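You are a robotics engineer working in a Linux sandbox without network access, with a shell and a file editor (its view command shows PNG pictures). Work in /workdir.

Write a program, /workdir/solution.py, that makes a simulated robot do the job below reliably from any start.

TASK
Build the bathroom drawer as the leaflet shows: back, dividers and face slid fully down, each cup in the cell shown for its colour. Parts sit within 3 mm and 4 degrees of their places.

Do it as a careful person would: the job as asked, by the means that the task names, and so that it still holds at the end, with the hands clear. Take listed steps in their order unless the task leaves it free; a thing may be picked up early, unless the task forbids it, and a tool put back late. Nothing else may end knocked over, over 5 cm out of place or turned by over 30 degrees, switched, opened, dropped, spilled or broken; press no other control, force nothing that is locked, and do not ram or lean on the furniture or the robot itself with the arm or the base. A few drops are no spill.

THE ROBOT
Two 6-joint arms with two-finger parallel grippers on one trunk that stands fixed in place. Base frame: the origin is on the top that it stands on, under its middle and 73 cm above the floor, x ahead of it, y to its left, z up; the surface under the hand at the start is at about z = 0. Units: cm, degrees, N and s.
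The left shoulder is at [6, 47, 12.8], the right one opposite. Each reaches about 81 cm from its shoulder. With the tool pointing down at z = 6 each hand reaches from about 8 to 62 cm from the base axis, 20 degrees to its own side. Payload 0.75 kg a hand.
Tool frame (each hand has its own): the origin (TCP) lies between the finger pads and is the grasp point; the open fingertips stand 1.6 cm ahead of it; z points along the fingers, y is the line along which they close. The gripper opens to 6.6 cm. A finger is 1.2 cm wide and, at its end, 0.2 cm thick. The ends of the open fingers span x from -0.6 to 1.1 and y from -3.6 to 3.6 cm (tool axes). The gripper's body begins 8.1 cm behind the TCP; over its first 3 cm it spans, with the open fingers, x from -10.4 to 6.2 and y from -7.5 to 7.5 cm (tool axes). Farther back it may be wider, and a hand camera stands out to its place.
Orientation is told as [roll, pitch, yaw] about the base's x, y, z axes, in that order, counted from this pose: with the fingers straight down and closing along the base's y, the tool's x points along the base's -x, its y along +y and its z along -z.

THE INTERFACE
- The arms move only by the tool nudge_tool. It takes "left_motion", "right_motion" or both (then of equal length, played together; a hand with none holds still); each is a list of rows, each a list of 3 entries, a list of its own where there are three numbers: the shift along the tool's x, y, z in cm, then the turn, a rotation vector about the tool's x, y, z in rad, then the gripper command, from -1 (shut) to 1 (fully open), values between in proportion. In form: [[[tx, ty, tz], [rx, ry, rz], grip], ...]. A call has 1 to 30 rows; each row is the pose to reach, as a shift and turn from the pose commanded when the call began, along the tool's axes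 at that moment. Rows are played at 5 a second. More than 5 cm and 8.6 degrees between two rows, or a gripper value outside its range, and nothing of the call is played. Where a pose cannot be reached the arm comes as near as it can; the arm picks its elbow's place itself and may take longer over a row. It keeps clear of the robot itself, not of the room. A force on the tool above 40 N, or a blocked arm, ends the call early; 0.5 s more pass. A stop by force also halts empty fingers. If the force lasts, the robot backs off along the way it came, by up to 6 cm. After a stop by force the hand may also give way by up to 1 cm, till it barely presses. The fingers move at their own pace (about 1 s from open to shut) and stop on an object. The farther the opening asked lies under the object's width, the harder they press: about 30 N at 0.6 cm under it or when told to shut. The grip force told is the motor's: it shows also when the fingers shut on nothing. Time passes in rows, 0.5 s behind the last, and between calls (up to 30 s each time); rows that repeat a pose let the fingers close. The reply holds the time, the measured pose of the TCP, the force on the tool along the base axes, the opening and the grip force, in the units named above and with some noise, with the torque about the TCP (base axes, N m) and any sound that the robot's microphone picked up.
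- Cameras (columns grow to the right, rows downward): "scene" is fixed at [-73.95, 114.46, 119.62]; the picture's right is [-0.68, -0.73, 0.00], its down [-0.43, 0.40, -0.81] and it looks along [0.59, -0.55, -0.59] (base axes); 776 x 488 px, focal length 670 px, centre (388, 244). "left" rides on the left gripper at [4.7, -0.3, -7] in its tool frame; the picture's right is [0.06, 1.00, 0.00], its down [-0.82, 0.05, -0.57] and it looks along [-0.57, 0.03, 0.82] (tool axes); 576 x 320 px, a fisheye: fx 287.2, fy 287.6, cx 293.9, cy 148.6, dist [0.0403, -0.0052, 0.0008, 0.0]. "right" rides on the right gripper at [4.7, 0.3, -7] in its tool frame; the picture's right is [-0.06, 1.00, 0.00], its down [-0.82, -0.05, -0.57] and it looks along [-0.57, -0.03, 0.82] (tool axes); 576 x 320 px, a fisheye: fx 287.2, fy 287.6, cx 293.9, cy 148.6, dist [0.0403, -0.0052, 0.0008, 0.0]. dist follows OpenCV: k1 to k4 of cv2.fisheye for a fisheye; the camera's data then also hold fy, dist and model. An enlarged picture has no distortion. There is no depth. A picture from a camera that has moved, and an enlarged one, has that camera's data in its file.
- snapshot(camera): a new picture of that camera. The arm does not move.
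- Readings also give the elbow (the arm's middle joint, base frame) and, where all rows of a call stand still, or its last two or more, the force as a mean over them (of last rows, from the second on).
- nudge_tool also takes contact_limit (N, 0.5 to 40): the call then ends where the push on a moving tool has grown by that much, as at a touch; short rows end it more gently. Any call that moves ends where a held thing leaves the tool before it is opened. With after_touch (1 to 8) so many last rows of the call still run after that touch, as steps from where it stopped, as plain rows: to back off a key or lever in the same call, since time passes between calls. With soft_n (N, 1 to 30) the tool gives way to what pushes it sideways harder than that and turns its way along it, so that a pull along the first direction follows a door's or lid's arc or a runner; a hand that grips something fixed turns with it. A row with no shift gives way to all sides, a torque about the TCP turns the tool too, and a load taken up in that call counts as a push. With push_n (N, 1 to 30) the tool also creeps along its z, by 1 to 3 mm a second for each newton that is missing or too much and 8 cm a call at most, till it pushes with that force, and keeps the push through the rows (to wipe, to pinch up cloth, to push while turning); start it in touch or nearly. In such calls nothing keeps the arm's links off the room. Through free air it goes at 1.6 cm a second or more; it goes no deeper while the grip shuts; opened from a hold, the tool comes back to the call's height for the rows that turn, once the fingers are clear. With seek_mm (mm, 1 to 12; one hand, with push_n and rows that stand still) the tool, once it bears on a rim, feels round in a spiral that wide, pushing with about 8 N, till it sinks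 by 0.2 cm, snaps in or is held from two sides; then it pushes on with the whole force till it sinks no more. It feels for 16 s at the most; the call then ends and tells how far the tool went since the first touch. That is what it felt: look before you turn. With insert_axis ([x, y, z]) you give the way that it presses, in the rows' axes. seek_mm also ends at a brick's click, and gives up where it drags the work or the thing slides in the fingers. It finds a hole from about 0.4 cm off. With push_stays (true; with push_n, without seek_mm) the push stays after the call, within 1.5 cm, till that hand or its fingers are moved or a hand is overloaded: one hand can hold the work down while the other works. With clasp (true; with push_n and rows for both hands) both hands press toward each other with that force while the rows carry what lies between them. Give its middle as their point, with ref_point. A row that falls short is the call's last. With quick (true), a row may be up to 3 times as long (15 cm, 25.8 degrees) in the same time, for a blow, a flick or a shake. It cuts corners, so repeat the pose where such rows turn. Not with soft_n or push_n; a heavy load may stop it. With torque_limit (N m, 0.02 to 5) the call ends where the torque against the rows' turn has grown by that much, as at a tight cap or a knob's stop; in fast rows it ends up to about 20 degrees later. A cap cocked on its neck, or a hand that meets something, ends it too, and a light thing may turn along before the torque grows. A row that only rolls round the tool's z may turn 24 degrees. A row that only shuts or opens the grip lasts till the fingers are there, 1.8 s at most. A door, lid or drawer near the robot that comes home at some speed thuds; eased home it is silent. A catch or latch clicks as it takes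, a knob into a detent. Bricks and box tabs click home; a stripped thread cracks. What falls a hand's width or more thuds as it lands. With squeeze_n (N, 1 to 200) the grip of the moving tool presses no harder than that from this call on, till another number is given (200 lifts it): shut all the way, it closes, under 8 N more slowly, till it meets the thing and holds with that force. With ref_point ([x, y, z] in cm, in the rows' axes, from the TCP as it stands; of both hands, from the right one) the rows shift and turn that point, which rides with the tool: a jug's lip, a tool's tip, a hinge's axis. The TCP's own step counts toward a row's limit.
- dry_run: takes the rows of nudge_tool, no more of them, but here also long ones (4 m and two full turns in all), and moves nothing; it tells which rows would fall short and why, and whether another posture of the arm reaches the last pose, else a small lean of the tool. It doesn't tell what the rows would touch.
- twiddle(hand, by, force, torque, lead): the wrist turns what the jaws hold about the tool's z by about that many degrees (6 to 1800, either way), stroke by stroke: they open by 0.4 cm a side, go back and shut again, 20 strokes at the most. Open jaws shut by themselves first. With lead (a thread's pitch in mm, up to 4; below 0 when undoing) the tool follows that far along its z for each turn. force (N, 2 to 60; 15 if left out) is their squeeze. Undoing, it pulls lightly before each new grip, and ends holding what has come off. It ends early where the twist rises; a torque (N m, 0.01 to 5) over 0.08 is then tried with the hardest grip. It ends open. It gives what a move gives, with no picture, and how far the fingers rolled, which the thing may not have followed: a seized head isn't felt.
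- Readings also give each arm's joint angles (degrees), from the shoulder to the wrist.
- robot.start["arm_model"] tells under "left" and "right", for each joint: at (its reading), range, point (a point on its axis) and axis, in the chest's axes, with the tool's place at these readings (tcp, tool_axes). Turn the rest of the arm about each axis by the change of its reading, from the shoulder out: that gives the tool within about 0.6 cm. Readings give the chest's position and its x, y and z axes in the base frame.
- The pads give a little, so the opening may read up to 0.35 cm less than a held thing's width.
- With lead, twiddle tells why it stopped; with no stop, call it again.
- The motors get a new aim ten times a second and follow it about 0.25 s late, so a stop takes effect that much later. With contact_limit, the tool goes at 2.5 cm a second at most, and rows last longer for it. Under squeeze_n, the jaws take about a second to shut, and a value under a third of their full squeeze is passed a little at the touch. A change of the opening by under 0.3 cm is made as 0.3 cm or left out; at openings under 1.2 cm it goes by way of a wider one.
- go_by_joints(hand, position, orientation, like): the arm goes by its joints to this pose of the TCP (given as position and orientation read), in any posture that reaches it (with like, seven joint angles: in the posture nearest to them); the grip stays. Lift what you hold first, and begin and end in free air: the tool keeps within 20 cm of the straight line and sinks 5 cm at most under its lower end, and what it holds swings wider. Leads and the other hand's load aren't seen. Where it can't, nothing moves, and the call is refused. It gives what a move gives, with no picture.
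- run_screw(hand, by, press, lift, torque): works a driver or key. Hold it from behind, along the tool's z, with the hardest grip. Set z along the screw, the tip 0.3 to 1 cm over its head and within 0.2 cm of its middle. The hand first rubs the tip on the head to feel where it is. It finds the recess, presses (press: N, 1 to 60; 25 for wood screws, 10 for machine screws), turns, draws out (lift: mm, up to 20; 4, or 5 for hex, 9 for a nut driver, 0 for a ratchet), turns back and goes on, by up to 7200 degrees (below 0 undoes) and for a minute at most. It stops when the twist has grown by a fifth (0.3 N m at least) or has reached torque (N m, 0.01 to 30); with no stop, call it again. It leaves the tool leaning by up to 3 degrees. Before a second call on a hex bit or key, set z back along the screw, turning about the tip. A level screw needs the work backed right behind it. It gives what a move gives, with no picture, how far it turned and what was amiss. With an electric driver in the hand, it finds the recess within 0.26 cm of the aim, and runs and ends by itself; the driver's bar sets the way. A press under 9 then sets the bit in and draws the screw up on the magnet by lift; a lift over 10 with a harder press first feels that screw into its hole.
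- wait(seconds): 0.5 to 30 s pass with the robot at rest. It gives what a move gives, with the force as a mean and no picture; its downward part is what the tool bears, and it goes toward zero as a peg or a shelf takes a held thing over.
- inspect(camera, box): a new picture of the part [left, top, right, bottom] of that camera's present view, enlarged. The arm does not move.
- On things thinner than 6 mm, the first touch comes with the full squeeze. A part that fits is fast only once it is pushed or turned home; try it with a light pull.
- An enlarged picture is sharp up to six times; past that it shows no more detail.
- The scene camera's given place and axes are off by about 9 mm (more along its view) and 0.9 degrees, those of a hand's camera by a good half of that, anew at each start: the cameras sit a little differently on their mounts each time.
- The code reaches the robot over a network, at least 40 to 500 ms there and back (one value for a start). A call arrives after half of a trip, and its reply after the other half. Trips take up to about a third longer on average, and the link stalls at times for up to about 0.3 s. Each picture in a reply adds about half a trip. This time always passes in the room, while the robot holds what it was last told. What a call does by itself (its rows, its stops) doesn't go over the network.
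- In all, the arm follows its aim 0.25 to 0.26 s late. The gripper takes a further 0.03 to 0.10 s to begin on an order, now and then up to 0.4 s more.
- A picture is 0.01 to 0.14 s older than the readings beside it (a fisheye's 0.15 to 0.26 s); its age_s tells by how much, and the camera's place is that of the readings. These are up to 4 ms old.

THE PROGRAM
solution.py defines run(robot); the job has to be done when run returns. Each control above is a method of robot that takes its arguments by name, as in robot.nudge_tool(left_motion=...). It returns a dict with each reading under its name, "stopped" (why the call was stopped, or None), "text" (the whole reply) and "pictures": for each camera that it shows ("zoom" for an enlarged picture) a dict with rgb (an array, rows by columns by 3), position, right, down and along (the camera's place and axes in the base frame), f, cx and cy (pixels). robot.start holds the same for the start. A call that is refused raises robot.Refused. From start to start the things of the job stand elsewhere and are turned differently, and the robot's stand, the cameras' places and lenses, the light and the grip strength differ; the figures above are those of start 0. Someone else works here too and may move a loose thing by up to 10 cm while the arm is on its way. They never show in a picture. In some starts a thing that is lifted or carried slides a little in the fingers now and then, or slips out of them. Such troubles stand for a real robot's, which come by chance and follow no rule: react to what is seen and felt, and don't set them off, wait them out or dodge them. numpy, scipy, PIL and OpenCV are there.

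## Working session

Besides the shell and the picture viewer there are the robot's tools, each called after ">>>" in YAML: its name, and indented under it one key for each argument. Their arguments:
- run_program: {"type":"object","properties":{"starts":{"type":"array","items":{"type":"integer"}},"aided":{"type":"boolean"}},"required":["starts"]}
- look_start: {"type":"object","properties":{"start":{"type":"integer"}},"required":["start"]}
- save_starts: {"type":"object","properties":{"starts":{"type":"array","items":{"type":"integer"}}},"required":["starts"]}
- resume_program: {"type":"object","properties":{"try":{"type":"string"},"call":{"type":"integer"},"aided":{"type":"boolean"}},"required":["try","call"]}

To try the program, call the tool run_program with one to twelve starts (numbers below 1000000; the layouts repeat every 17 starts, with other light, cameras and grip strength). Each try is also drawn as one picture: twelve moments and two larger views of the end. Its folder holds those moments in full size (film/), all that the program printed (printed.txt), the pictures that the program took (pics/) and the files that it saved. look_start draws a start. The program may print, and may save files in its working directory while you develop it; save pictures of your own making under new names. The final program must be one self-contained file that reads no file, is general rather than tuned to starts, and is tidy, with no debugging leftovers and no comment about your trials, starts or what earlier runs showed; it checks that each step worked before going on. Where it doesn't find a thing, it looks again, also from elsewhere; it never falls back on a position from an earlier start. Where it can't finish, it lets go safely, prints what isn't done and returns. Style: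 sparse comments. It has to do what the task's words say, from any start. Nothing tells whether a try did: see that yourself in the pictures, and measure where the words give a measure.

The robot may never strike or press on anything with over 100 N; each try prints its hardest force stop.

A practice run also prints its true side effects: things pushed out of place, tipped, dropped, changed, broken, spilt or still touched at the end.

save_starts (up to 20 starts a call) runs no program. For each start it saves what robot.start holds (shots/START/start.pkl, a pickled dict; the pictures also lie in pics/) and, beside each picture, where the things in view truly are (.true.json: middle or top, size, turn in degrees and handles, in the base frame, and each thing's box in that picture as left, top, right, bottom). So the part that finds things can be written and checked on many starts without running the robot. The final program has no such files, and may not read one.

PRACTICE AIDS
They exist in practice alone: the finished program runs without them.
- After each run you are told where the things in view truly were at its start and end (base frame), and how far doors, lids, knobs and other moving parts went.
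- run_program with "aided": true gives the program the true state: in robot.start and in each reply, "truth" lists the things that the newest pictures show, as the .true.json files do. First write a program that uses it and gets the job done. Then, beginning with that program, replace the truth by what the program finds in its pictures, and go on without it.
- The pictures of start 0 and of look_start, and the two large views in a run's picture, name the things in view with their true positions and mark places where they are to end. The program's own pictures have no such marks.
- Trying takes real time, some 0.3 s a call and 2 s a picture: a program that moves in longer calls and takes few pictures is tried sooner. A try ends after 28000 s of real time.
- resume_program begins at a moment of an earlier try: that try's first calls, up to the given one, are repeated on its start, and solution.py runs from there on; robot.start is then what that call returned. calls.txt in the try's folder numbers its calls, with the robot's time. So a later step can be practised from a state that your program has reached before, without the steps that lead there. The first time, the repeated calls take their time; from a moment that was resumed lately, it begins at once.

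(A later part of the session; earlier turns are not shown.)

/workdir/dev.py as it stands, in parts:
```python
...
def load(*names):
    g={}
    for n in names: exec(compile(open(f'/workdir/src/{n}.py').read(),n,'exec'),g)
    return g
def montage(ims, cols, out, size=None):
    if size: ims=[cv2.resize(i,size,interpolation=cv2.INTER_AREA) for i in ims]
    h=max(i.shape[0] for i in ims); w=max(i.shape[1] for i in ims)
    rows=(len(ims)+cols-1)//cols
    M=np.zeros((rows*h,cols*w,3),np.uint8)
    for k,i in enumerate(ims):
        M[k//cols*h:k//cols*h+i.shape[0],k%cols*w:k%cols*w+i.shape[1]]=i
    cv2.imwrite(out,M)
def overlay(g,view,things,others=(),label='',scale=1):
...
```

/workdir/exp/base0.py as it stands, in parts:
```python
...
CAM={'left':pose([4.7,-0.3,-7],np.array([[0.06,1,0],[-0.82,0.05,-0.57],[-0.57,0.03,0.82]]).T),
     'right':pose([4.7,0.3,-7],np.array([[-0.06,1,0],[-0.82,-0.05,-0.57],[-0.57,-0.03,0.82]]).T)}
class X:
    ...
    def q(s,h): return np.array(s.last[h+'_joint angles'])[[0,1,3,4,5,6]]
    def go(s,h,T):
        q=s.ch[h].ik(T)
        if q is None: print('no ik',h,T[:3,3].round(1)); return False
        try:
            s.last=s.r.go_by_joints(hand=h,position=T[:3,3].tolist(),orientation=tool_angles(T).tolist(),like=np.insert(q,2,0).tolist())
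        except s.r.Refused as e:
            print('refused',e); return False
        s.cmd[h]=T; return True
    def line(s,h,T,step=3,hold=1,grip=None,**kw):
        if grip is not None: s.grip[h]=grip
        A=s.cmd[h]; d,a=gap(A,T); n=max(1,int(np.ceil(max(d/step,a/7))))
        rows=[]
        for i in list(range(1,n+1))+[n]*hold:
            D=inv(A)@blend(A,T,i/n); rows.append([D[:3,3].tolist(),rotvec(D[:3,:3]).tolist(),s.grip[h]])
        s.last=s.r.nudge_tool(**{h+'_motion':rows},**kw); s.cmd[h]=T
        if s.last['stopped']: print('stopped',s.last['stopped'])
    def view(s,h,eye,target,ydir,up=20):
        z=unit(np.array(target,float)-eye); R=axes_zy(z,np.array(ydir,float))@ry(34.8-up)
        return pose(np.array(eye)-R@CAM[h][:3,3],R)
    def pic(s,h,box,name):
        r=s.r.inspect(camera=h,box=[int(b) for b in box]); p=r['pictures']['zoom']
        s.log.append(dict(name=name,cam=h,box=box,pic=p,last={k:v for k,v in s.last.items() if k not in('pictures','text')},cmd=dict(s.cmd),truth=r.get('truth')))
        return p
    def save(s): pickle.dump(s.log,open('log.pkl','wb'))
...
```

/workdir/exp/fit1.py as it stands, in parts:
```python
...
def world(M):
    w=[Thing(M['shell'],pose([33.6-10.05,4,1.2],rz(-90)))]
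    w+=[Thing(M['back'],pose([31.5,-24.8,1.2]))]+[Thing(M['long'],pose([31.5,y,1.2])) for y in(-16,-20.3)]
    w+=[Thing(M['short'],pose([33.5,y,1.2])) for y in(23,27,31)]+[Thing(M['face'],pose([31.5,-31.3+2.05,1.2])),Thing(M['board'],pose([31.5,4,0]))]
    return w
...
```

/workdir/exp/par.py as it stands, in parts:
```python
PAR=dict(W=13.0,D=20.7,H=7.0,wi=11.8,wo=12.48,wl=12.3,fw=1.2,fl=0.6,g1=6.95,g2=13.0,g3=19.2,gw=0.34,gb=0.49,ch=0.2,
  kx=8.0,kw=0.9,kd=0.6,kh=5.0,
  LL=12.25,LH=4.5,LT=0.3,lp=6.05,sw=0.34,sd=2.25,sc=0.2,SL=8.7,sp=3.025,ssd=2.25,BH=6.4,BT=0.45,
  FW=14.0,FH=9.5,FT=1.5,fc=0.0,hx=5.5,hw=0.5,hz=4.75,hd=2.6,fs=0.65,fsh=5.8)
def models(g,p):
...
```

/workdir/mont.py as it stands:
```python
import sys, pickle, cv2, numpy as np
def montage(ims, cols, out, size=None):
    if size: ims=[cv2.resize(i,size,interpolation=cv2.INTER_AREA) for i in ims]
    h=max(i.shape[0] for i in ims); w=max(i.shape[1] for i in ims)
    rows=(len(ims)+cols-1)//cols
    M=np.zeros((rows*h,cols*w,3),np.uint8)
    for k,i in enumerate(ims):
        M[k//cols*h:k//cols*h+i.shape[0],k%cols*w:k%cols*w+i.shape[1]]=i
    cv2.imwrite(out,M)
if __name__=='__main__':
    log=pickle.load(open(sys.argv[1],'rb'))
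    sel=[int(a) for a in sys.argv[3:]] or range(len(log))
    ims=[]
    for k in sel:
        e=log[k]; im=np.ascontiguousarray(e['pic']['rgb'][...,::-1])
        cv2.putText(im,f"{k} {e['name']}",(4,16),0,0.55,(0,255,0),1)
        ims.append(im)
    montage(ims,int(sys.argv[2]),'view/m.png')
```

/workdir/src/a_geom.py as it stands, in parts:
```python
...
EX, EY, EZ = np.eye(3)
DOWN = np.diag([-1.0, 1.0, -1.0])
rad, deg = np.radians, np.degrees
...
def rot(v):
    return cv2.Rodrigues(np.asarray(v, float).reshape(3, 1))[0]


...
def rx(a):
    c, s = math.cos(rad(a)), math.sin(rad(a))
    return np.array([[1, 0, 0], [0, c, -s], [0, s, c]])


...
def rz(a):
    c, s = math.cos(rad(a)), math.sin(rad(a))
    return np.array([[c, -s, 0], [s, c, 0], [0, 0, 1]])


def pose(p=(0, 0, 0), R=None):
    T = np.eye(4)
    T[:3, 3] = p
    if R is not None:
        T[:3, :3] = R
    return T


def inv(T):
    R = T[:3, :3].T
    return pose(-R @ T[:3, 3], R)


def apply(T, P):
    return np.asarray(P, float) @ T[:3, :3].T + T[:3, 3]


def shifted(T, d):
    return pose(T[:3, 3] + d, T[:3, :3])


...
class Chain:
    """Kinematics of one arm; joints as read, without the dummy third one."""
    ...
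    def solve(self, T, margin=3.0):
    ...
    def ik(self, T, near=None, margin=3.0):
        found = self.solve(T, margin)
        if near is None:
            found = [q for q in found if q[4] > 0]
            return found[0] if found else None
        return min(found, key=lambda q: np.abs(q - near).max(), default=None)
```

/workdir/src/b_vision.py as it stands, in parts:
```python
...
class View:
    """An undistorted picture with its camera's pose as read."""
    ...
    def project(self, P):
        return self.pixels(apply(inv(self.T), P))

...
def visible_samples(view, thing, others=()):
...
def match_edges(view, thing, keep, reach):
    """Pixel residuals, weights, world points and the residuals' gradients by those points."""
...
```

View /workdir/view/m.png

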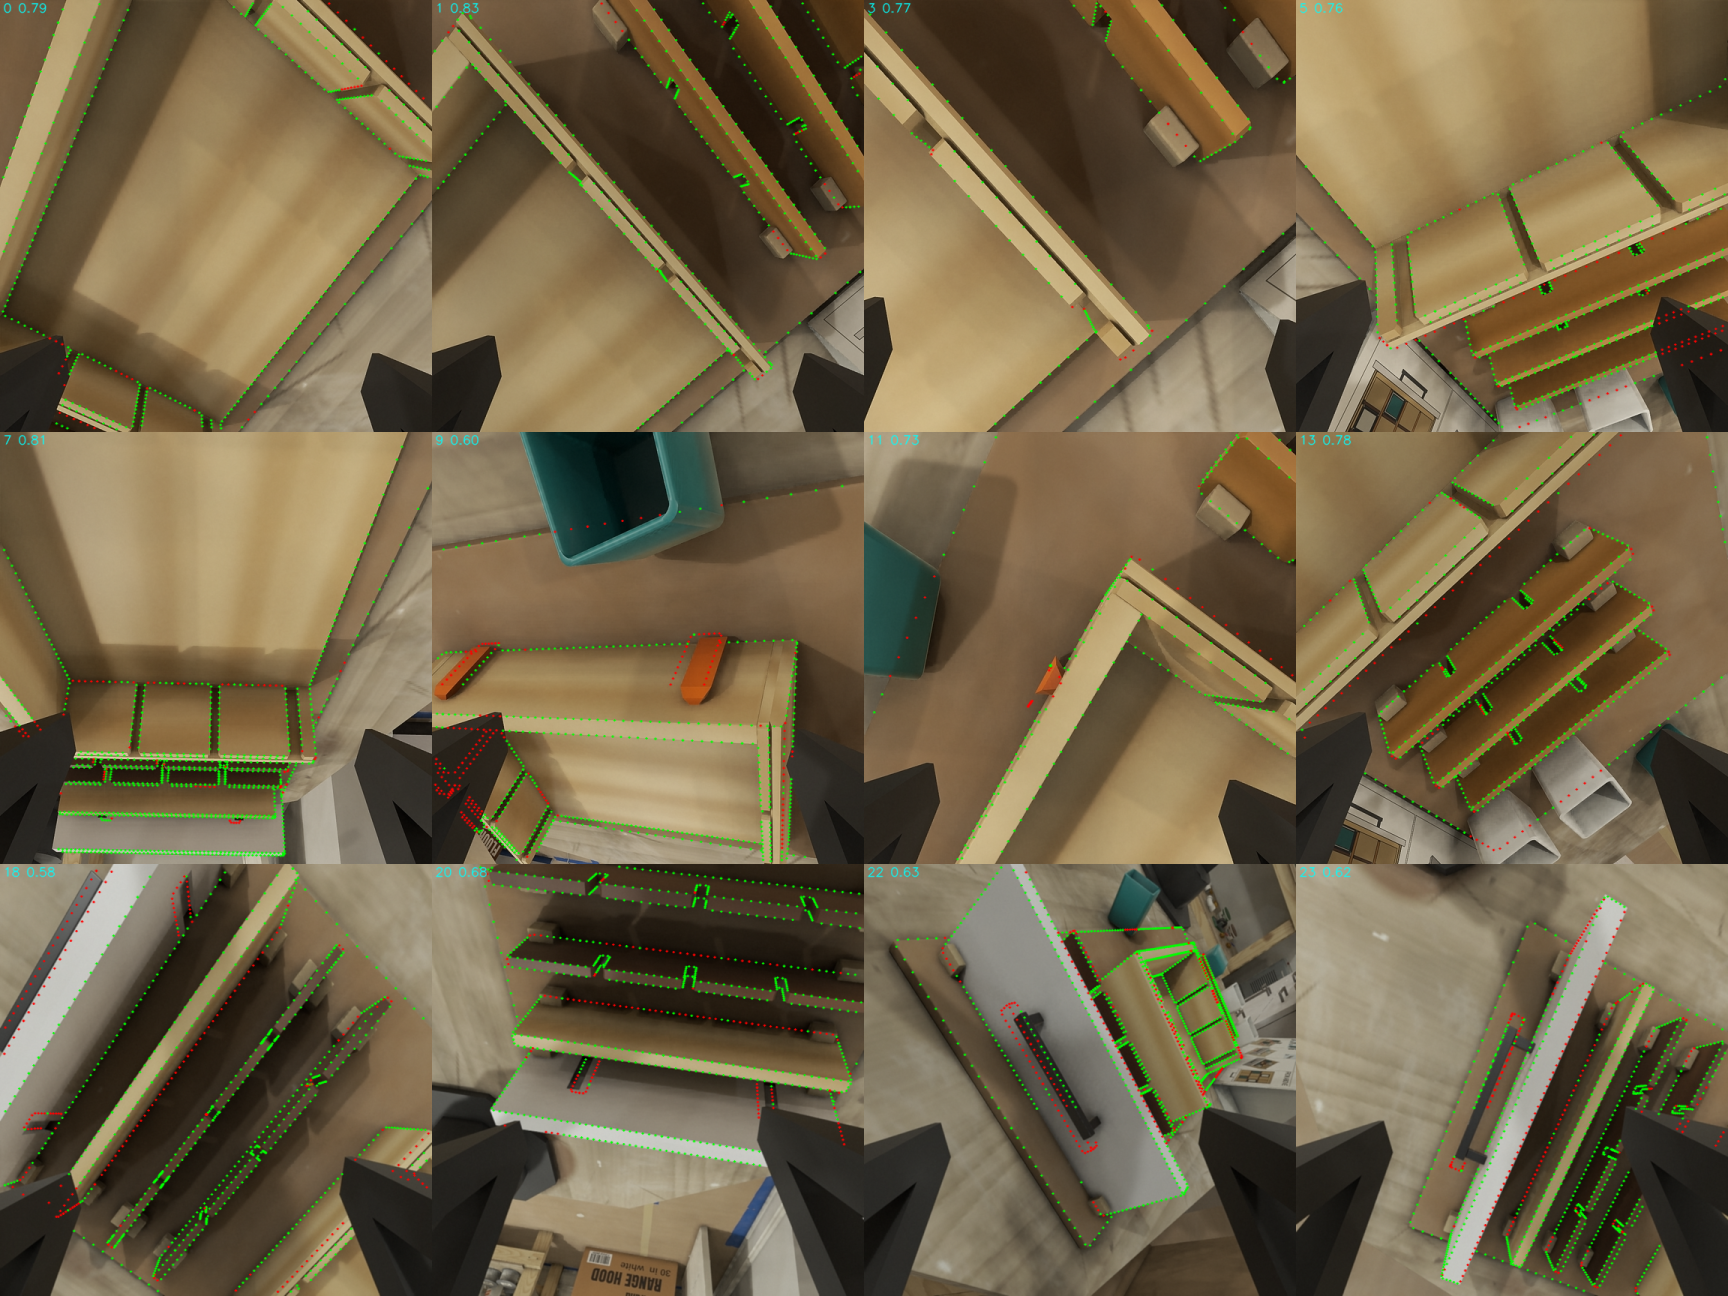

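```bash
cd /workdir && cat > exp/fit2.py <<'EOF'
import sys; sys.path[:0]=['/workdir','/workdir/exp']
from fit1 import *
import par
P=dict(PAR); P.update(kx=8.5,kw=0.8,kd=0.5,kh=4.5,hx=4.6,FT=1.6,hd=2.5,hz=5.2,fsh=5.5)
out=pickle.load(open('exp/fit1.pkl','rb')); logs={}
views=[]
for run,k,T,s in out:
    if run not in logs: logs[run]=pickle.load(open(f'runs/{run}/log.pkl','rb'))
    if run=='004_start45' : continue
    v=View(logs[run][k]['pic']); v.T=T; v.name=(run,k,logs[run][k]['name'])
    v.blocked=cv2.dilate(((v.rgb.max(2)<75)&(np.ptp(v.rgb,axis=2)<11)&(np.arange(576)[:,None]>330)&(np.abs(np.arange(576)-288)[None]>120)).astype(np.uint8),np.ones((7,7)))>0
    views.append(v)
keys=[k for k in P if k not in ('wo','fc','ch','sc','W','FW','H')]
off=np.zeros((9,3))
def build(P):
    w=world(models(g,P))
    for t,o in zip(w,off): t.T=t.T@pose([o[0],o[1],0],rz(o[2]))
    return w
for it,reach in enumerate((14,10,7,5,4,3,2.5,2.5)):
    w=build(P); nk=len(keys); n=nk+27+6*len(views)
    # parameter derivatives of edge end points
    dE=[]
    for k in keys:
        Q=dict(P); Q[k]+=1e-3; w2=world(models(g,Q)); dE.append([(b.body.edges-a.body.edges)/1e-3 for a,b in zip(w,w2)])
    Js=[];rs=[];ws=[]
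    for vi,v in enumerate(views):
        for ti,t in enumerate(w):
            keep=visible_samples(v,t,w)
            if len(keep)<3: continue
            r,wt,Pw,G=match_edges(v,t,keep,reach)
            e=t.body.edges[t.body.index[keep]]; u=(np.linalg.norm(t.body.points[keep]-e[:,0],axis=1)/np.linalg.norm(e[:,1]-e[:,0],axis=1))[:,None]
            Gl=G@t.T[:3,:3]; J=np.zeros((len(keep),n))
            for j in range(nk):
                d=dE[j][ti][t.body.index[keep]]; J[:,j]=(Gl*(d[:,0]*(1-u)+d[:,1]*u)).sum(1)
            J[:,nk+3*ti:nk+3*ti+2]=Gl[:,:2]; J[:,nk+3*ti+2]=np.cross(t.body.points[keep],Gl)[:,2]*np.pi/180
            c=nk+27+6*vi; J[:,c:c+3]=-G; J[:,c+3:c+6]=-np.cross(Pw-v.T[:3,3],G)
            Js.append(J);rs.append(r);ws.append(wt)
    J=np.vstack(Js);r=np.concatenate(rs);wt=np.concatenate(ws); st=np.zeros(n)
    pr=np.r_[np.full(nk,1/0.3**2),np.tile([1/0.05**2,1/0.05**2,1/0.1**2],9),np.tile([1,1,1,100,100,100],len(views))]
    for sc in (0.6,0.4,0.3,0.25):
        k=wt/(1+((r-J@st)/(sc*reach))**2)**2; H=J.T@(J*k[:,None])+np.diag(pr); st=np.linalg.solve(H,J.T@(k*r)-pr*np.r_[np.zeros(nk),off.ravel(),np.zeros(6*len(views))])
    for j,k in enumerate(keys): P[k]+=st[j]
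    off+=st[nk:nk+27].reshape(9,3)
    for vi,v in enumerate(views):
        c=nk+27+6*vi; v.T=pose(v.T[:3,3]+st[c:c+3],rot(st[c+3:c+6])@v.T[:3,:3])
sd=np.sqrt(np.diag(np.linalg.inv(H)))
print(' '.join(f'{k}={P[k]:.3f}({sd[j]:.3f})' for j,k in enumerate(keys))); print(off, np.median(np.abs(r[wt>0])))
w=build(P)
pickle.dump((P,off,[(v.name,v.T) for v in views]),open('exp/fit2.pkl','wb'))
def rect(v,T,u,vv,origin,w_,h_,ppc):
    U,V=np.meshgrid(np.arange(int(w_*ppc))/ppc,np.arange(int(h_*ppc))/ppc)
    Pp=np.array(origin)+U[...,None]*np.array(u)+V[...,None]*np.array(vv)
    uv=v.project(apply(T,Pp.reshape(-1,3))).reshape(U.shape+(2,)).astype(np.float32)
    return cv2.remap(v.rgb[...,::-1],uv,None,cv2.INTER_CUBIC)
sel=[v for v in views if v.name[0]=='004_start11' and v.name[1] in (9,11,20,22)]+[v for v in views if v.name[0]=='004_start28' and v.name[1] in (15,20)]
montage([overlay(g,v,w,w,str(v.name)) for v in sel],3,'view/m.png')
EOF
python3 exp/fit2.py
```

```text
D=20.687(0.007) wi=11.797(0.002) wl=12.310(0.003) fw=1.190(0.004) fl=0.609(0.007) g1=6.956(0.006) g2=13.004(0.006) g3=19.209(0.007) gw=0.317(0.002) gb=0.472(0.004) kx=8.496(0.005) kw=0.809(0.005) kd=0.613(0.008) kh=4.500(0.300) LL=12.233(0.006) LH=4.487(0.004) LT=0.302(0.001) lp=6.053(0.004) sw=0.340(0.002) sd=2.306(0.012) SL=8.699(0.005) sp=3.028(0.003) ssd=2.305(0.011) BH=6.420(0.007) BT=0.468(0.002) FH=9.512(0.007) FT=1.631(0.004) hx=4.676(0.010) hw=0.400(0.003) hz=5.319(0.008) hd=2.496(0.005) fs=0.539(0.006) fsh=5.503(0.019)
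[[-0.014 -0.021  0.006]
 [ 0.006 -0.026 -0.019]
 [ 0.011 -0.026 -0.037]
 [ 0.01  -0.027 -0.02 ]
 [ 0.002  0.023  0.009]
 [ 0.002  0.028 -0.015]
 [-0.     0.032  0.001]
 [ 0.004  0.038  0.001]
 [-0.014 -0.054  0.02 ]] 0.15811583
```

View /workdir/view/m.png

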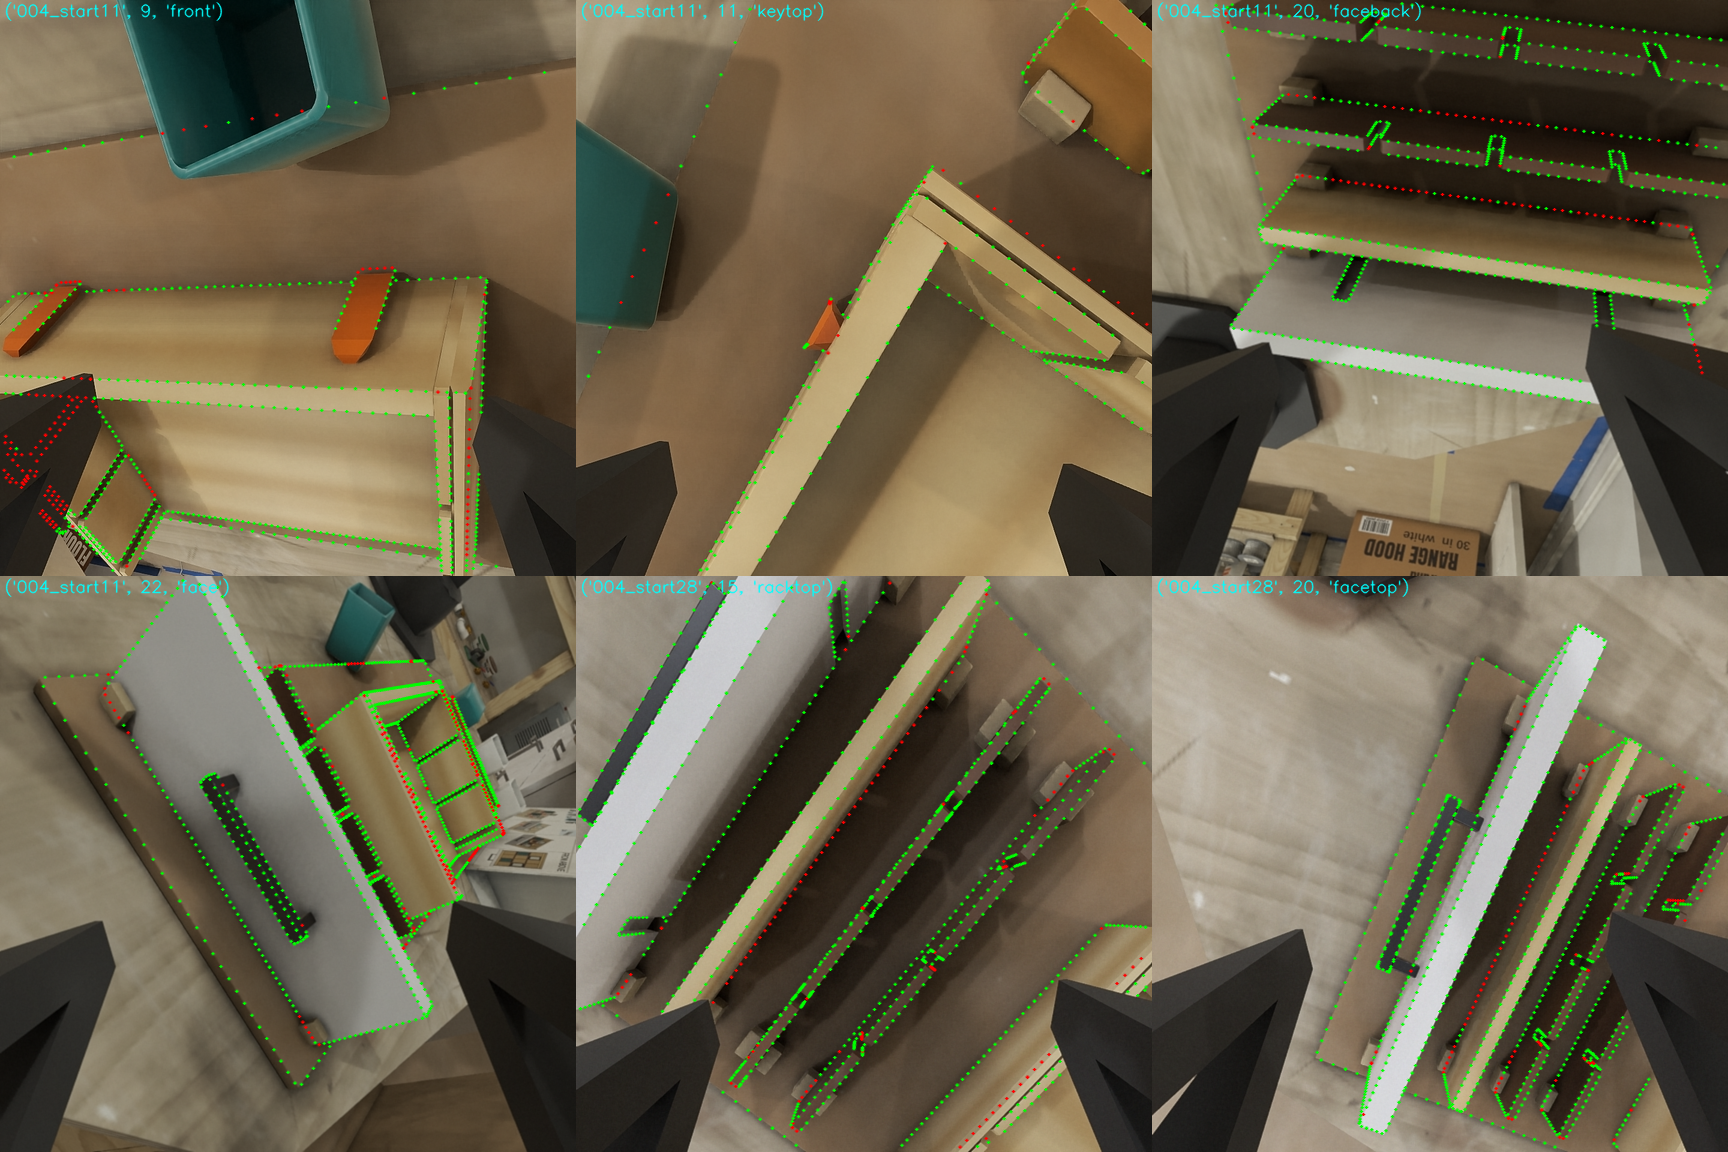

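```bash
cd /workdir
cat > exp/e3.py <<'EOF'
def run(robot):
    x=X(robot); L,R='left','right'
    rec=[]
    # gripper shape
    x.go(L,pose([25,35,32],DOWN))
    for yaw,nm in ((0,'a'),(90,'b'),(180,'c')):
        x.go(R,pose([28,-18,22],rz(yaw)@DOWN))
        if yaw==0:
            T=x.view(L,np.array([28,22,28.]),[28,-18,28],[1,0,0],18); x.go(L,T)
        for gr in ((1,-1) if yaw==90 else (1,)):
            x.line(R,x.cmd[R],hold=6,grip=gr)
            x.pic(L,[294-100,0,294+100,116],'grip'+nm)
            x.pic(L,[294-45,0,294+45,90],'grip'+nm)
    x.go(L,pose([25,35,32],DOWN))
    x.go(R,pose([30,-10,16],rz(40)@DOWN))
    for gr in (1,0,-0.5,-1):
        x.line(R,x.cmd[R],hold=6,grip=gr); x.pic(R,[0,0,576,320],'own%.1f'%gr); x.pic(R,[194,60,394,200],'own%.1f'%gr)
    x.line(R,x.cmd[R],hold=3,grip=1)
    T0=pose([30,-2,16],rz(70)@DOWN)
    x.go(R,T0)
    def note(tag):
        rec.append((tag,x.cmd[R].copy(),x.T(R),x.q(R),x.last['right_contact_force'],x.last['clock']))
    note('go')
    for k in range(2):
        x.last=robot.wait(seconds=1); note('wait')
    for ax in range(3):
        for s in [1,2,3,4,6,8,7,6,5,4,3,2,0,-2,-4,-6,-5,-4,-2,0]:
            x.line(R,shifted(T0,np.eye(3)[ax]*0.1*s),hold=0); note('ax%d'%ax)
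    for s in [1,2,3,4,3,2,1,0,-1,-2,0]:
        x.line(R,T0@pose(R=rz(0.5*s)),hold=0); note('roll')
    pickle.dump(rec,open('rec.pkl','wb'))
    x.save()
EOF
cat src/a_geom.py exp/base0.py exp/e3.py > solution.py
```

```text
(no output)
```

>>> run_program:
  starts: [5]
  aided: true

```text
start 5: the program ran to its end; ended at 123 s after 106 calls; force stops 0; side effects: none; picture: runs/005_start5/film.png
truly, at the start (base frame, cm): drawer shell middle [36.2, 7.9, 4.7], turned -4.0 degrees; drawer back middle [31.5, -24.8, 4.4], turned 0.0 degrees; long divider middle [31.5, -16.0, 3.5], turned 0.0 degrees; long divider middle [31.5, -20.3, 3.5], turned 0.0 degrees; short divider middle [33.5, 23.0, 3.5], turned 0.0 degrees; short divider middle [33.5, 27.0, 3.5], turned 0.0 degrees; short divider middle [33.5, 31.0, 3.5], turned 0.0 degrees; square cup middle [13.9, 31.4, 3.7], turned -81.0 degrees; square cup middle [14.6, 22.6, 3.9], turned -20.0 degrees; square cup middle [42.9, 38.5, 4.3], turned -90.0 degrees; square cup middle [33.5, 37.7, 4.3], turned -157.0 degrees; bathroom drawer face middle [31.5, -31.3, 6.0], turned 0.0 degrees; leaflet middle [56.8, 42.0, 13.3], turned -90.0 degrees; drawer kit board middle [31.5, 4.0, 1.4], turned -90.0 degrees
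truly, at the end (base frame, cm): drawer shell middle [36.2, 7.9, 4.7], turned -4.0 degrees; drawer back middle [31.5, -24.8, 4.4], turned 0.0 degrees; long divider middle [31.5, -16.0, 3.5], turned 0.0 degrees; long divider middle [31.5, -20.3, 3.5], turned 0.0 degrees; short divider middle [33.5, 23.0, 3.5], turned 0.0 degrees; short divider middle [33.5, 27.0, 3.5], turned 0.0 degrees; short divider middle [33.5, 31.0, 3.5], turned 0.0 degrees; square cup middle [13.9, 31.4, 3.7], turned -81.0 degrees; square cup middle [14.6, 22.6, 3.9], turned -20.0 degrees; square cup middle [42.9, 38.5, 4.3], turned -90.0 degrees; square cup middle [33.5, 37.7, 4.3], turned -157.0 degrees; bathroom drawer face middle [31.5, -31.3, 6.0], turned 0.0 degrees; drawer kit board middle [31.5, 4.0, 1.4], turned -90.0 degrees; leaflet middle [56.8, 42.0, 13.3], turned -90.0 degrees
```

```bash
cd /workdir; python3 mont.py runs/005_start5/log.pkl 4 0 2 4 6 1 3 5 7 8 12 14 15; python3 -c "
import cv2; im=cv2.imread('view/m.png'); im=(255*(im/255.)**0.7).astype('uint8'); cv2.imwrite('view/m.png',cv2.resize(im,None,fx=.7,fy=.7,interpolation=cv2.INTER_AREA))"
cat > /tmp/a.py <<'EOF'
import sys; sys.path[:0]=['/workdir']
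from dev import *
globals().update(load('a_geom'))
st=pickle.load(open('shots/5/start.pkl','rb')); ch=Chain(st['arm_model']['right'],st['chest position'])
rec=pickle.load(open('runs/005_start5/rec.pkl','rb')); T0=rec[0][1]
np.set_printoptions(precision=2)
for tag,C,T,q,F,t in rec:
    print(tag,'%.1f'%t,((C[:3,3]-T0[:3,3])*10).round(0),((T[:3,3]-T0[:3,3])*10).round(1),'dq',ch.ik(T)-ch.ik(C),F)
print(ch.ik(T),q)
EOF
python3 /tmp/a.py
```

```text
go 47.2 [0. 0. 0.] [ 0.2 -4.  -9.2] dq [-0.23  0.53  0.87 -0.01  0.21  0.57] [-1.7, -4.6, -1.4]
wait 49.1 [0. 0. 0.] [ 0.3 -3.4 -9.4] dq [-0.21  0.5   0.96  0.01 -0.04  0.19] [-2.3, -3.1, -0.6]
wait 50.9 [0. 0. 0.] [ 0.2 -3.2 -9.4] dq [-0.19  0.53  0.9   0.01 -0.02  0.21] [-1.1, -2.0, -1.2]
ax0 51.9 [1. 0. 0.] [ 0.2 -3.1 -9.4] dq [-0.09  0.43  1.07  0.   -0.09  0.22] [-2.8, -3.6, -1.5]
ax0 52.9 [2. 0. 0.] [ 0.3 -3.  -9.4] dq [ 0.01  0.34  1.23  0.   -0.15  0.21] [-1.6, -4.2, 0.4]
ax0 53.9 [3. 0. 0.] [ 0.5 -2.4 -9.4] dq [ 0.12  0.38  1.17 -0.   -0.13  0.22] [-3.7, -4.8, -1.5]
ax0 54.9 [4. 0. 0.] [ 0.6 -2.3 -8.9] dq [ 0.21  0.28  1.23 -0.   -0.1   0.22] [-2.8, -5.4, -1.9]
ax0 55.9 [6. 0. 0.] [ 1.8 -1.7 -9.2] dq [ 0.29  0.33  1.21  0.09 -0.11  0.19] [-3.6, -5.1, -1.0]
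ax0 57.0 [8. 0. 0.] [ 4.4 -1.5 -9.3] dq [ 0.24  0.44  1.03  0.08 -0.04  0.15] [-3.5, -4.4, -1.1]
ax0 58.0 [7. 0. 0.] [ 4.7 -1.2 -9.6] dq [0.13 0.69 0.67 0.08 0.07 0.03] [-0.4, -2.1, 0.0]
ax0 59.1 [6. 0. 0.] [ 4.9 -1.  -9.7] dq [ 0.05  0.78  0.52  0.    0.01 -0.04] [-0.7, 0.9, 0.0]
ax0 60.1 [5. 0. 0.] [ 4.9 -1.  -9.8] dq [-0.04  0.91  0.32  0.    0.08 -0.14] [0.3, 0.5, 1.1]
ax0 61.1 [4. 0. 0.] [  4.9  -1.  -10. ] dq [-0.14  1.04  0.14  0.    0.14 -0.24] [1.2, 0.5, 1.1]
ax0 62.1 [3. 0. 0.] [  4.8  -1.2 -10.5] dq [-0.28  1.12  0.1   0.1   0.11 -0.37] [0.9, 2.7, 1.7]
ax0 63.1 [2. 0. 0.] [  4.7  -1.2 -11. ] dq [-0.37  1.23  0.    0.1   0.1  -0.46] [2.0, 3.0, 1.6]
ax0 64.1 [0. 0. 0.] [  2.3  -1.8 -14.3] dq [-0.34  1.4   0.36  0.04 -0.03 -0.63] [2.9, 3.8, 2.1]
ax0 65.1 [-2.  0.  0.] [  0.4  -1.3 -15.8] dq [-0.31  1.71  0.12  0.02  0.09 -0.51] [4.0, 4.5, 1.6]
ax0 66.2 [-4.  0.  0.] [ -1.5  -0.9 -16.3] dq [-0.3   1.9  -0.11  0.01  0.23 -0.5 ] [2.4, 5.2, 1.2]
ax0 67.2 [-6.  0.  0.] [ -4.   -1.2 -18.2] dq [-0.3   1.97  0.15  0.09  0.11 -0.49] [3.7, 5.4, 0.3]
ax0 68.2 [-5.  0.  0.] [ -4.2  -1.1 -18. ] dq [-0.17  1.84  0.32  0.09  0.07 -0.37] [1.9, 3.1, 0.0]
ax0 69.2 [-4.  0.  0.] [ -4.3  -1.1 -17.9] dq [-0.06  1.71  0.53  0.09 -0.01 -0.26] [2.7, 3.4, 0.5]
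ax0 70.2 [-2.  0.  0.] [ -4.5  -1.4 -17.7] dq [ 0.14  1.46  0.92  0.08 -0.05 -0.05] [-1.2, -0.4, -1.3]
ax0 71.2 [0. 0. 0.] [ -3.6  -1.8 -17.1] dq [ 0.23  1.23  1.2   0.08 -0.09  0.14] [-0.8, -1.9, -2.0]
ax1 72.2 [0. 1. 0.] [ -3.2  -0.8 -14.4] dq [ 0.21  0.99  1.09  0.02 -0.05  0.12] [-1.1, -2.7, -1.7]
ax1 73.3 [0. 2. 0.] [ -2.7   0.2 -11.9] dq [ 0.14  0.68  1.12  0.08 -0.18  0.05] [-2.8, -5.0, -1.7]
ax1 74.3 [0. 3. 0.] [ -2.3   0.6 -10.2] dq [ 0.07  0.59  0.95  0.08  0.08 -0.02] [-3.1, -5.1, -0.9]
ax1 75.4 [0. 4. 0.] [-2.1  0.9 -9.8] dq [ 0.01  0.35  1.28  0.09 -0.11 -0.08] [-2.6, -5.0, -1.9]
ax1 76.4 [0. 6. 0.] [-1.3  3.  -9.5] dq [-0.07  0.38  1.18  0.1  -0.13 -0.16] [-2.2, -5.7, -2.5]
ax1 77.4 [0. 8. 0.] [ 0.   5.2 -9.2] dq [-0.18  0.59  0.76  0.1   0.08 -0.28] [-2.9, -5.1, -1.2]
ax1 78.5 [0. 7. 0.] [ 0.1  5.5 -9.2] dq [-0.09  0.81  0.37  0.02  0.14 -0.19] [-1.5, -1.9, -0.2]
ax1 79.5 [0. 6. 0.] [ 0.5  6.2 -9.3] dq [-0.06  1.09 -0.1   0.05  0.13 -0.15] [0.5, 1.6, 1.6]
ax1 80.5 [0. 5. 0.] [  0.1   5.3 -11.7] dq [-0.03  1.34 -0.07  0.1   0.16 -0.13] [2.0, 3.1, 0.6]
ax1 81.6 [0. 4. 0.] [ -0.3   4.6 -13.3] dq [ 0.03  1.55 -0.11  0.08  0.19 -0.06] [1.5, 3.1, 1.1]
ax1 82.6 [0. 3. 0.] [ -0.5   3.9 -15. ] dq [ 0.08  1.77 -0.17  0.05  0.22 -0.02] [2.4, 3.8, 0.3]
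ax1 83.6 [0. 2. 0.] [ -1.    3.1 -16.9] dq [ 0.15  1.94 -0.08  0.02  0.17  0.05] [2.6, 6.2, 0.5]
ax1 84.6 [0. 0. 0.] [ -2.    1.1 -19.3] dq [0.23 2.1  0.11 0.08 0.12 0.13] [3.5, 6.0, 1.0]
ax1 85.6 [ 0. -2.  0.] [ -2.2  -0.4 -19.1] dq [0.27 2.1  0.08 0.09 0.05 0.18] [2.4, 6.6, 0.5]
ax1 86.7 [ 0. -4.  0.] [ -2.1  -3.2 -18.8] dq [ 0.22  1.93  0.33  0.08 -0.03  0.13] [3.5, 6.4, 1.1]
ax1 87.7 [ 0. -6.  0.] [ -2.7  -4.8 -18.1] dq [0.3  1.95 0.18 0.08 0.1  0.21] [3.8, 5.6, 0.9]
ax1 88.7 [ 0. -5.  0.] [ -2.6  -4.9 -18. ] dq [ 0.23  1.71  0.56  0.08 -0.04  0.14] [0.5, 2.0, 0.7]
ax1 89.7 [ 0. -4.  0.] [ -2.7  -5.2 -17.7] dq [ 0.18  1.49  0.88  0.07 -0.04  0.09] [-0.7, -0.8, -1.1]
ax1 90.8 [ 0. -2.  0.] [ -2.4  -4.6 -15.8] dq [ 0.07  1.11  1.16  0.08 -0.04 -0.02] [-1.2, -2.3, -2.4]
ax1 91.8 [0. 0. 0.] [ -1.5  -2.9 -11.7] dq [-0.03  0.58  1.26  0.07 -0.21 -0.13] [-2.4, -4.7, -1.1]
ax2 92.8 [0. 0. 1.] [-1.1 -2.5 -9.7] dq [-0.06  0.63  0.99  0.08 -0.09 -0.15] [-2.0, -4.3, -1.4]
ax2 93.8 [0. 0. 2.] [-1.4 -2.6 -8.8] dq [-0.03  0.65  0.97  0.07  0.01 -0.12] [-2.3, -5.1, -1.8]
ax2 94.8 [0. 0. 3.] [-1.5 -2.7 -8.3] dq [-0.02  0.7   0.99  0.05  0.04 -0.11] [-2.5, -3.7, -1.6]
ax2 95.8 [0. 0. 4.] [-1.5 -2.8 -8.4] dq [-0.02  0.66  1.26  0.05 -0.2  -0.11] [-2.5, -5.0, -2.1]
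ax2 96.8 [0. 0. 6.] [-1.4 -3.  -6.3] dq [-0.04  0.61  1.33  0.05 -0.21 -0.13] [-1.4, -3.7, -2.2]
ax2 97.8 [0. 0. 8.] [-1.6 -2.8 -4.1] dq [-0.01  0.61  1.29  0.05 -0.17 -0.1 ] [-1.9, -5.1, -0.7]
ax2 98.8 [0. 0. 7.] [-1.6 -2.7 -3.9] dq [-0.01  0.56  1.14  0.07 -0.08 -0.1 ] [-1.7, -2.2, -0.1]
ax2 99.8 [0. 0. 6.] [-1.  -2.1 -3.7] dq [-0.04  0.7   0.67  0.08  0.16 -0.14] [-1.0, -2.3, -1.0]
ax2 100.8 [0. 0. 5.] [-0.7 -1.7 -3.7] dq [-0.06  0.66  0.54  0.11  0.13 -0.16] [-0.7, -2.5, -0.5]
ax2 101.9 [0. 0. 4.] [-0.4 -1.1 -3.9] dq [-0.03  0.66  0.4   0.04  0.06 -0.13] [-0.2, -0.5, 0.5]
ax2 103.0 [0. 0. 3.] [-0.5 -0.9 -5. ] dq [-0.01  0.7   0.35  0.04  0.07 -0.11] [1.2, 2.1, 0.9]
ax2 103.9 [0. 0. 2.] [-0.3 -0.7 -5.8] dq [-0.03  0.68  0.33  0.06  0.   -0.13] [0.7, 1.0, 0.9]
ax2 104.9 [0. 0. 0.] [-0.2 -0.6 -7.2] dq [-0.03  0.73  0.14  0.06  0.15 -0.13] [1.2, 1.3, 1.6]
ax2 105.9 [ 0.  0. -2.] [-0.1 -0.6 -8.8] dq [-0.05  0.66  0.18  0.07  0.08 -0.15] [0.5, 0.6, 1.2]
ax2 106.9 [ 0.  0. -4.] [  0.1   0.1 -10.2] dq [-0.04  0.77 -0.12  0.08  0.17 -0.13] [0.7, 1.5, 1.4]
ax2 108.0 [ 0.  0. -6.] [ -0.3  -0.6 -13.1] dq [-0.02  0.74  0.1   0.06  0.18 -0.12] [0.2, 1.6, 1.9]
ax2 109.0 [ 0.  0. -5.] [ -0.3  -0.6 -13.3] dq [-0.02  0.74  0.33  0.06 -0.05 -0.12] [-0.2, 0.5, 0.9]
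ax2 110.0 [ 0.  0. -4.] [ -0.4  -0.9 -13.5] dq [-0.02  0.74  0.56  0.04 -0.18 -0.12] [-0.2, -1.2, -0.7]
ax2 111.0 [ 0.  0. -2.] [ -0.7  -1.7 -13.5] dq [-0.06  0.79  0.86  0.1  -0.22 -0.15] [-2.2, -1.0, -0.1]
ax2 112.0 [0. 0. 0.] [ -1.3  -2.3 -11.4] dq [-0.02  0.75  0.92  0.07 -0.04 -0.11] [-2.1, -4.0, -1.9]
roll 113.1 [0. 0. 0.] [ -1.3  -2.3 -10.9] dq [-0.02  0.75  0.83  0.07  0.05 -0.42] [-1.8, -3.6, -1.4]
roll 114.1 [0. 0. 0.] [ -1.3  -2.2 -10.9] dq [-0.02  0.77  0.79  0.09  0.07 -0.32] [-1.9, -4.2, -0.5]
roll 115.1 [0. 0. 0.] [ -1.1  -2.5 -10.9] dq [-0.07  0.72  0.87  0.11  0.04 -0.26] [-1.7, -4.9, -1.2]
roll 116.1 [0. 0. 0.] [ -1.   -2.4 -10.8] dq [-0.07  0.76  0.79  0.11  0.08 -0.76] [-1.5, -3.7, -1.3]
roll 117.1 [0. 0. 0.] [ -1.   -2.3 -10.7] dq [-0.06  0.78  0.73  0.11  0.12 -0.26] [-1.6, -3.6, 0.1]
roll 118.2 [0. 0. 0.] [ -1.   -2.3 -10.7] dq [-0.06  0.78  0.73  0.11  0.12  0.24] [-0.7, -0.2, 0.6]
roll 119.2 [0. 0. 0.] [ -1.   -2.2 -10.6] dq [-0.06  0.81  0.67  0.1   0.15  0.65] [-2.1, -4.7, -2.2]
roll 120.2 [0. 0. 0.] [ -1.   -2.3 -10.5] dq [-0.05  0.78  0.68  0.08  0.16  0.25] [-1.3, -3.1, -2.0]
roll 121.3 [0. 0. 0.] [ -0.7  -1.5 -10.5] dq [-0.05  0.83  0.61  0.09 -0.01  0.16] [-0.1, 0.9, 0.3]
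roll 122.3 [0. 0. 0.] [ -0.7  -1.5 -10.6] dq [-0.05  0.83  0.63  0.09 -0.03  0.66] [0.3, 0.1, 0.9]
roll 123.3 [0. 0. 0.] [ -0.7  -1.5 -10.7] dq [-0.05  0.83  0.65  0.09 -0.04 -0.34] [-0.7, -0.7, 0.4]
[61.88 33.03 56.58  0.09 91.81 -8.42] [61.9 33.  56.6  0.1 91.9 -8.4]
```

View /workdir/view/m.png

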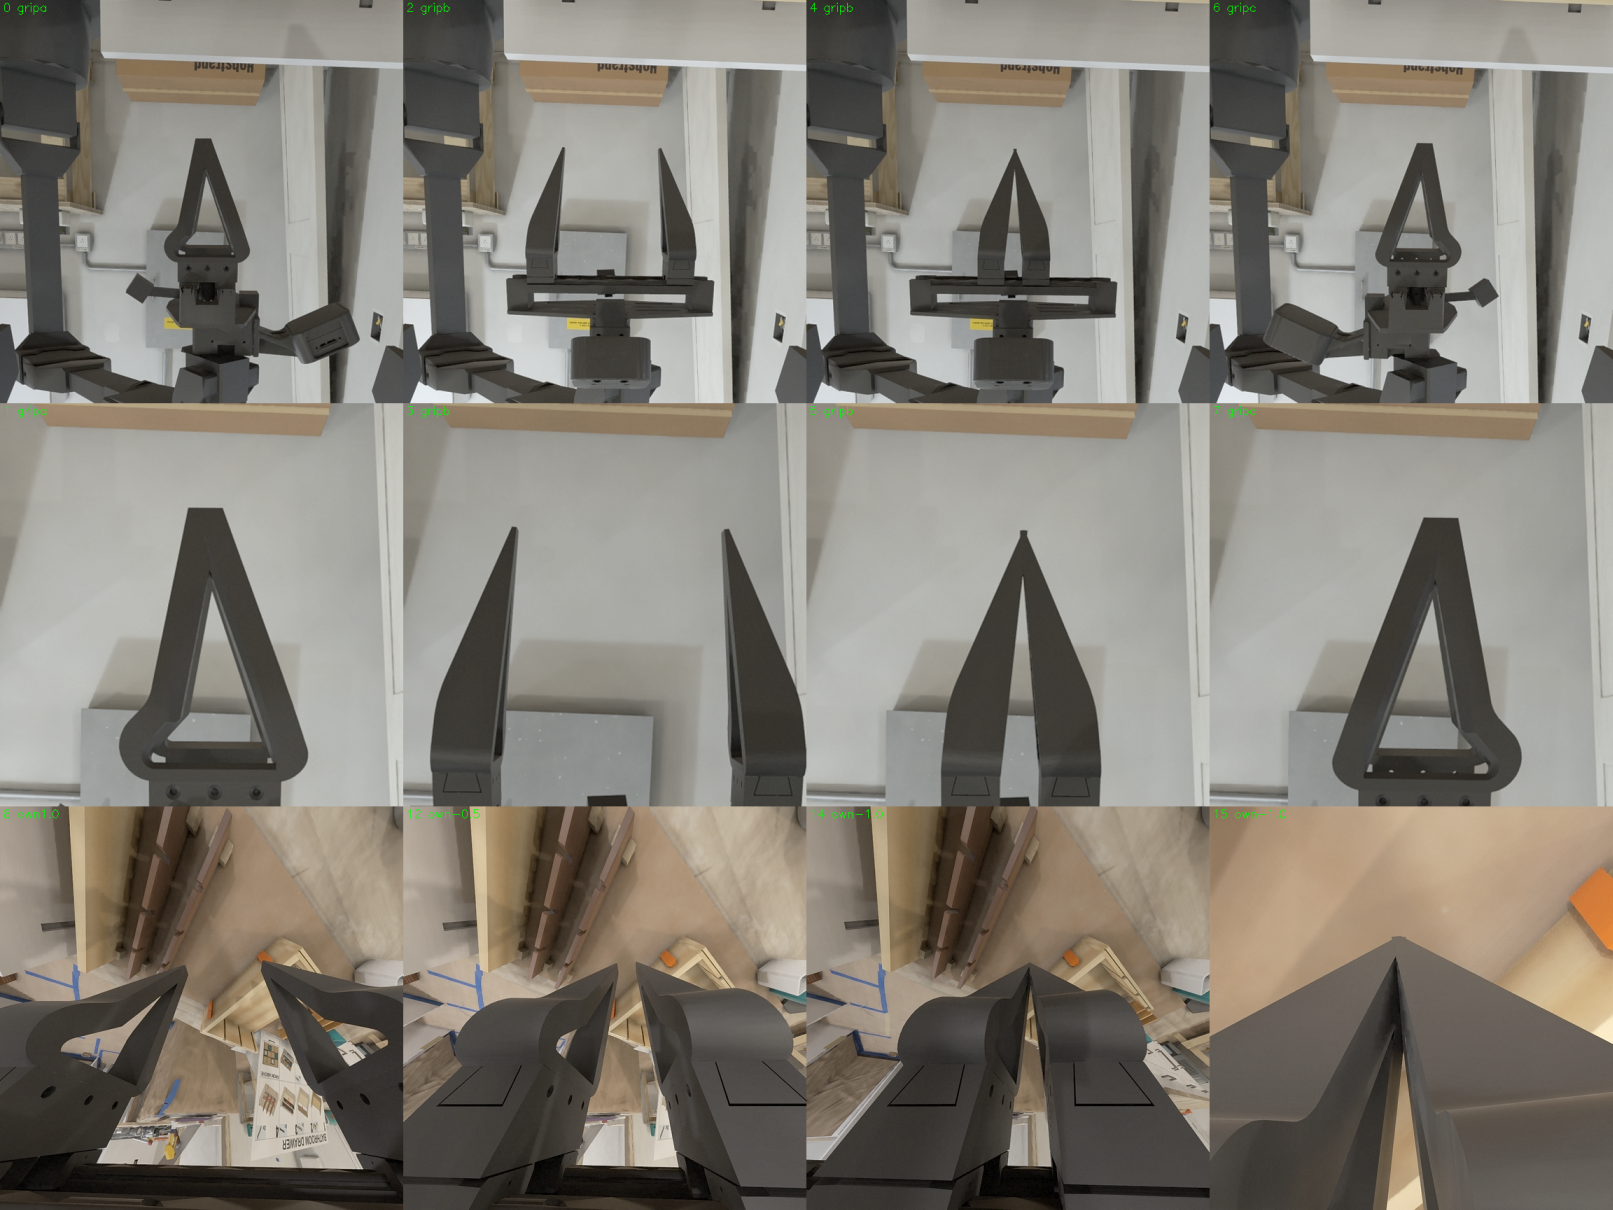

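```bash
cd /workdir && cat > exp/e4.py <<'EOF'
def run(robot):
    x=X(robot); L,R='left','right'
    rng=np.random.default_rng(int(abs(robot.start['pictures']['scene']['position'][0])*100))
    park={L:pose([24,50,36],DOWN),R:pose([30,-50,32],DOWN)}
    x.go(L,park[L]); x.go(R,park[R])
    for h,sg in ((L,1),(R,-1)):
        n=0
        for gr in (1,0.3,-0.4):
            x.line(h,x.cmd[h],hold=6,grip=gr); x.pic(h,[144,40,444,240],'fing')
        x.line(h,x.cmd[h],hold=3,grip=1)
        while n<22:
            p=np.array([rng.uniform(14,42),sg*rng.uniform(-12,34),rng.uniform(19,34)])
            a=rng.uniform(0,360); tl=rng.uniform(0,35) if rng.random()<0.7 else rng.uniform(35,75)
            Rm=rot(rad(tl)*(rz(a)@EX))@rz(rng.uniform(0,360))@DOWN
            T=pose(p,Rm); q=x.ch[h].ik(T,margin=8)
            if q is None or q[4]<20 or abs(q[3])>100: continue
            C=T@CAM[h]; d=(C[:3,:3]@rx(18))[:,2]
            if d[2]>-0.4: continue
            hit=C[:3,3]+d*(3-C[2,3])/d[2]
            if not(22<hit[0]<42 and -28<hit[1]<24): continue
            pts=apply(T,[[u,v,z] for u in(-10.4,6.2) for v in (-7.5,7.5) for z in (-8.1,-20)])
            if pts[:,2].min()<17 or ((pts[:,0]>44)&(pts[:,1]>5)).any(): continue
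            if not x.go(h,T): continue
            x.last=robot.wait(seconds=0.5)
            x.pic(h,[294-165,0,294+165,110],'cal'); n+=1
        x.go(h,park[h])
    x.save()
EOF
cat src/a_geom.py exp/base0.py exp/e4.py > solution.py
```

```text
(no output)
```

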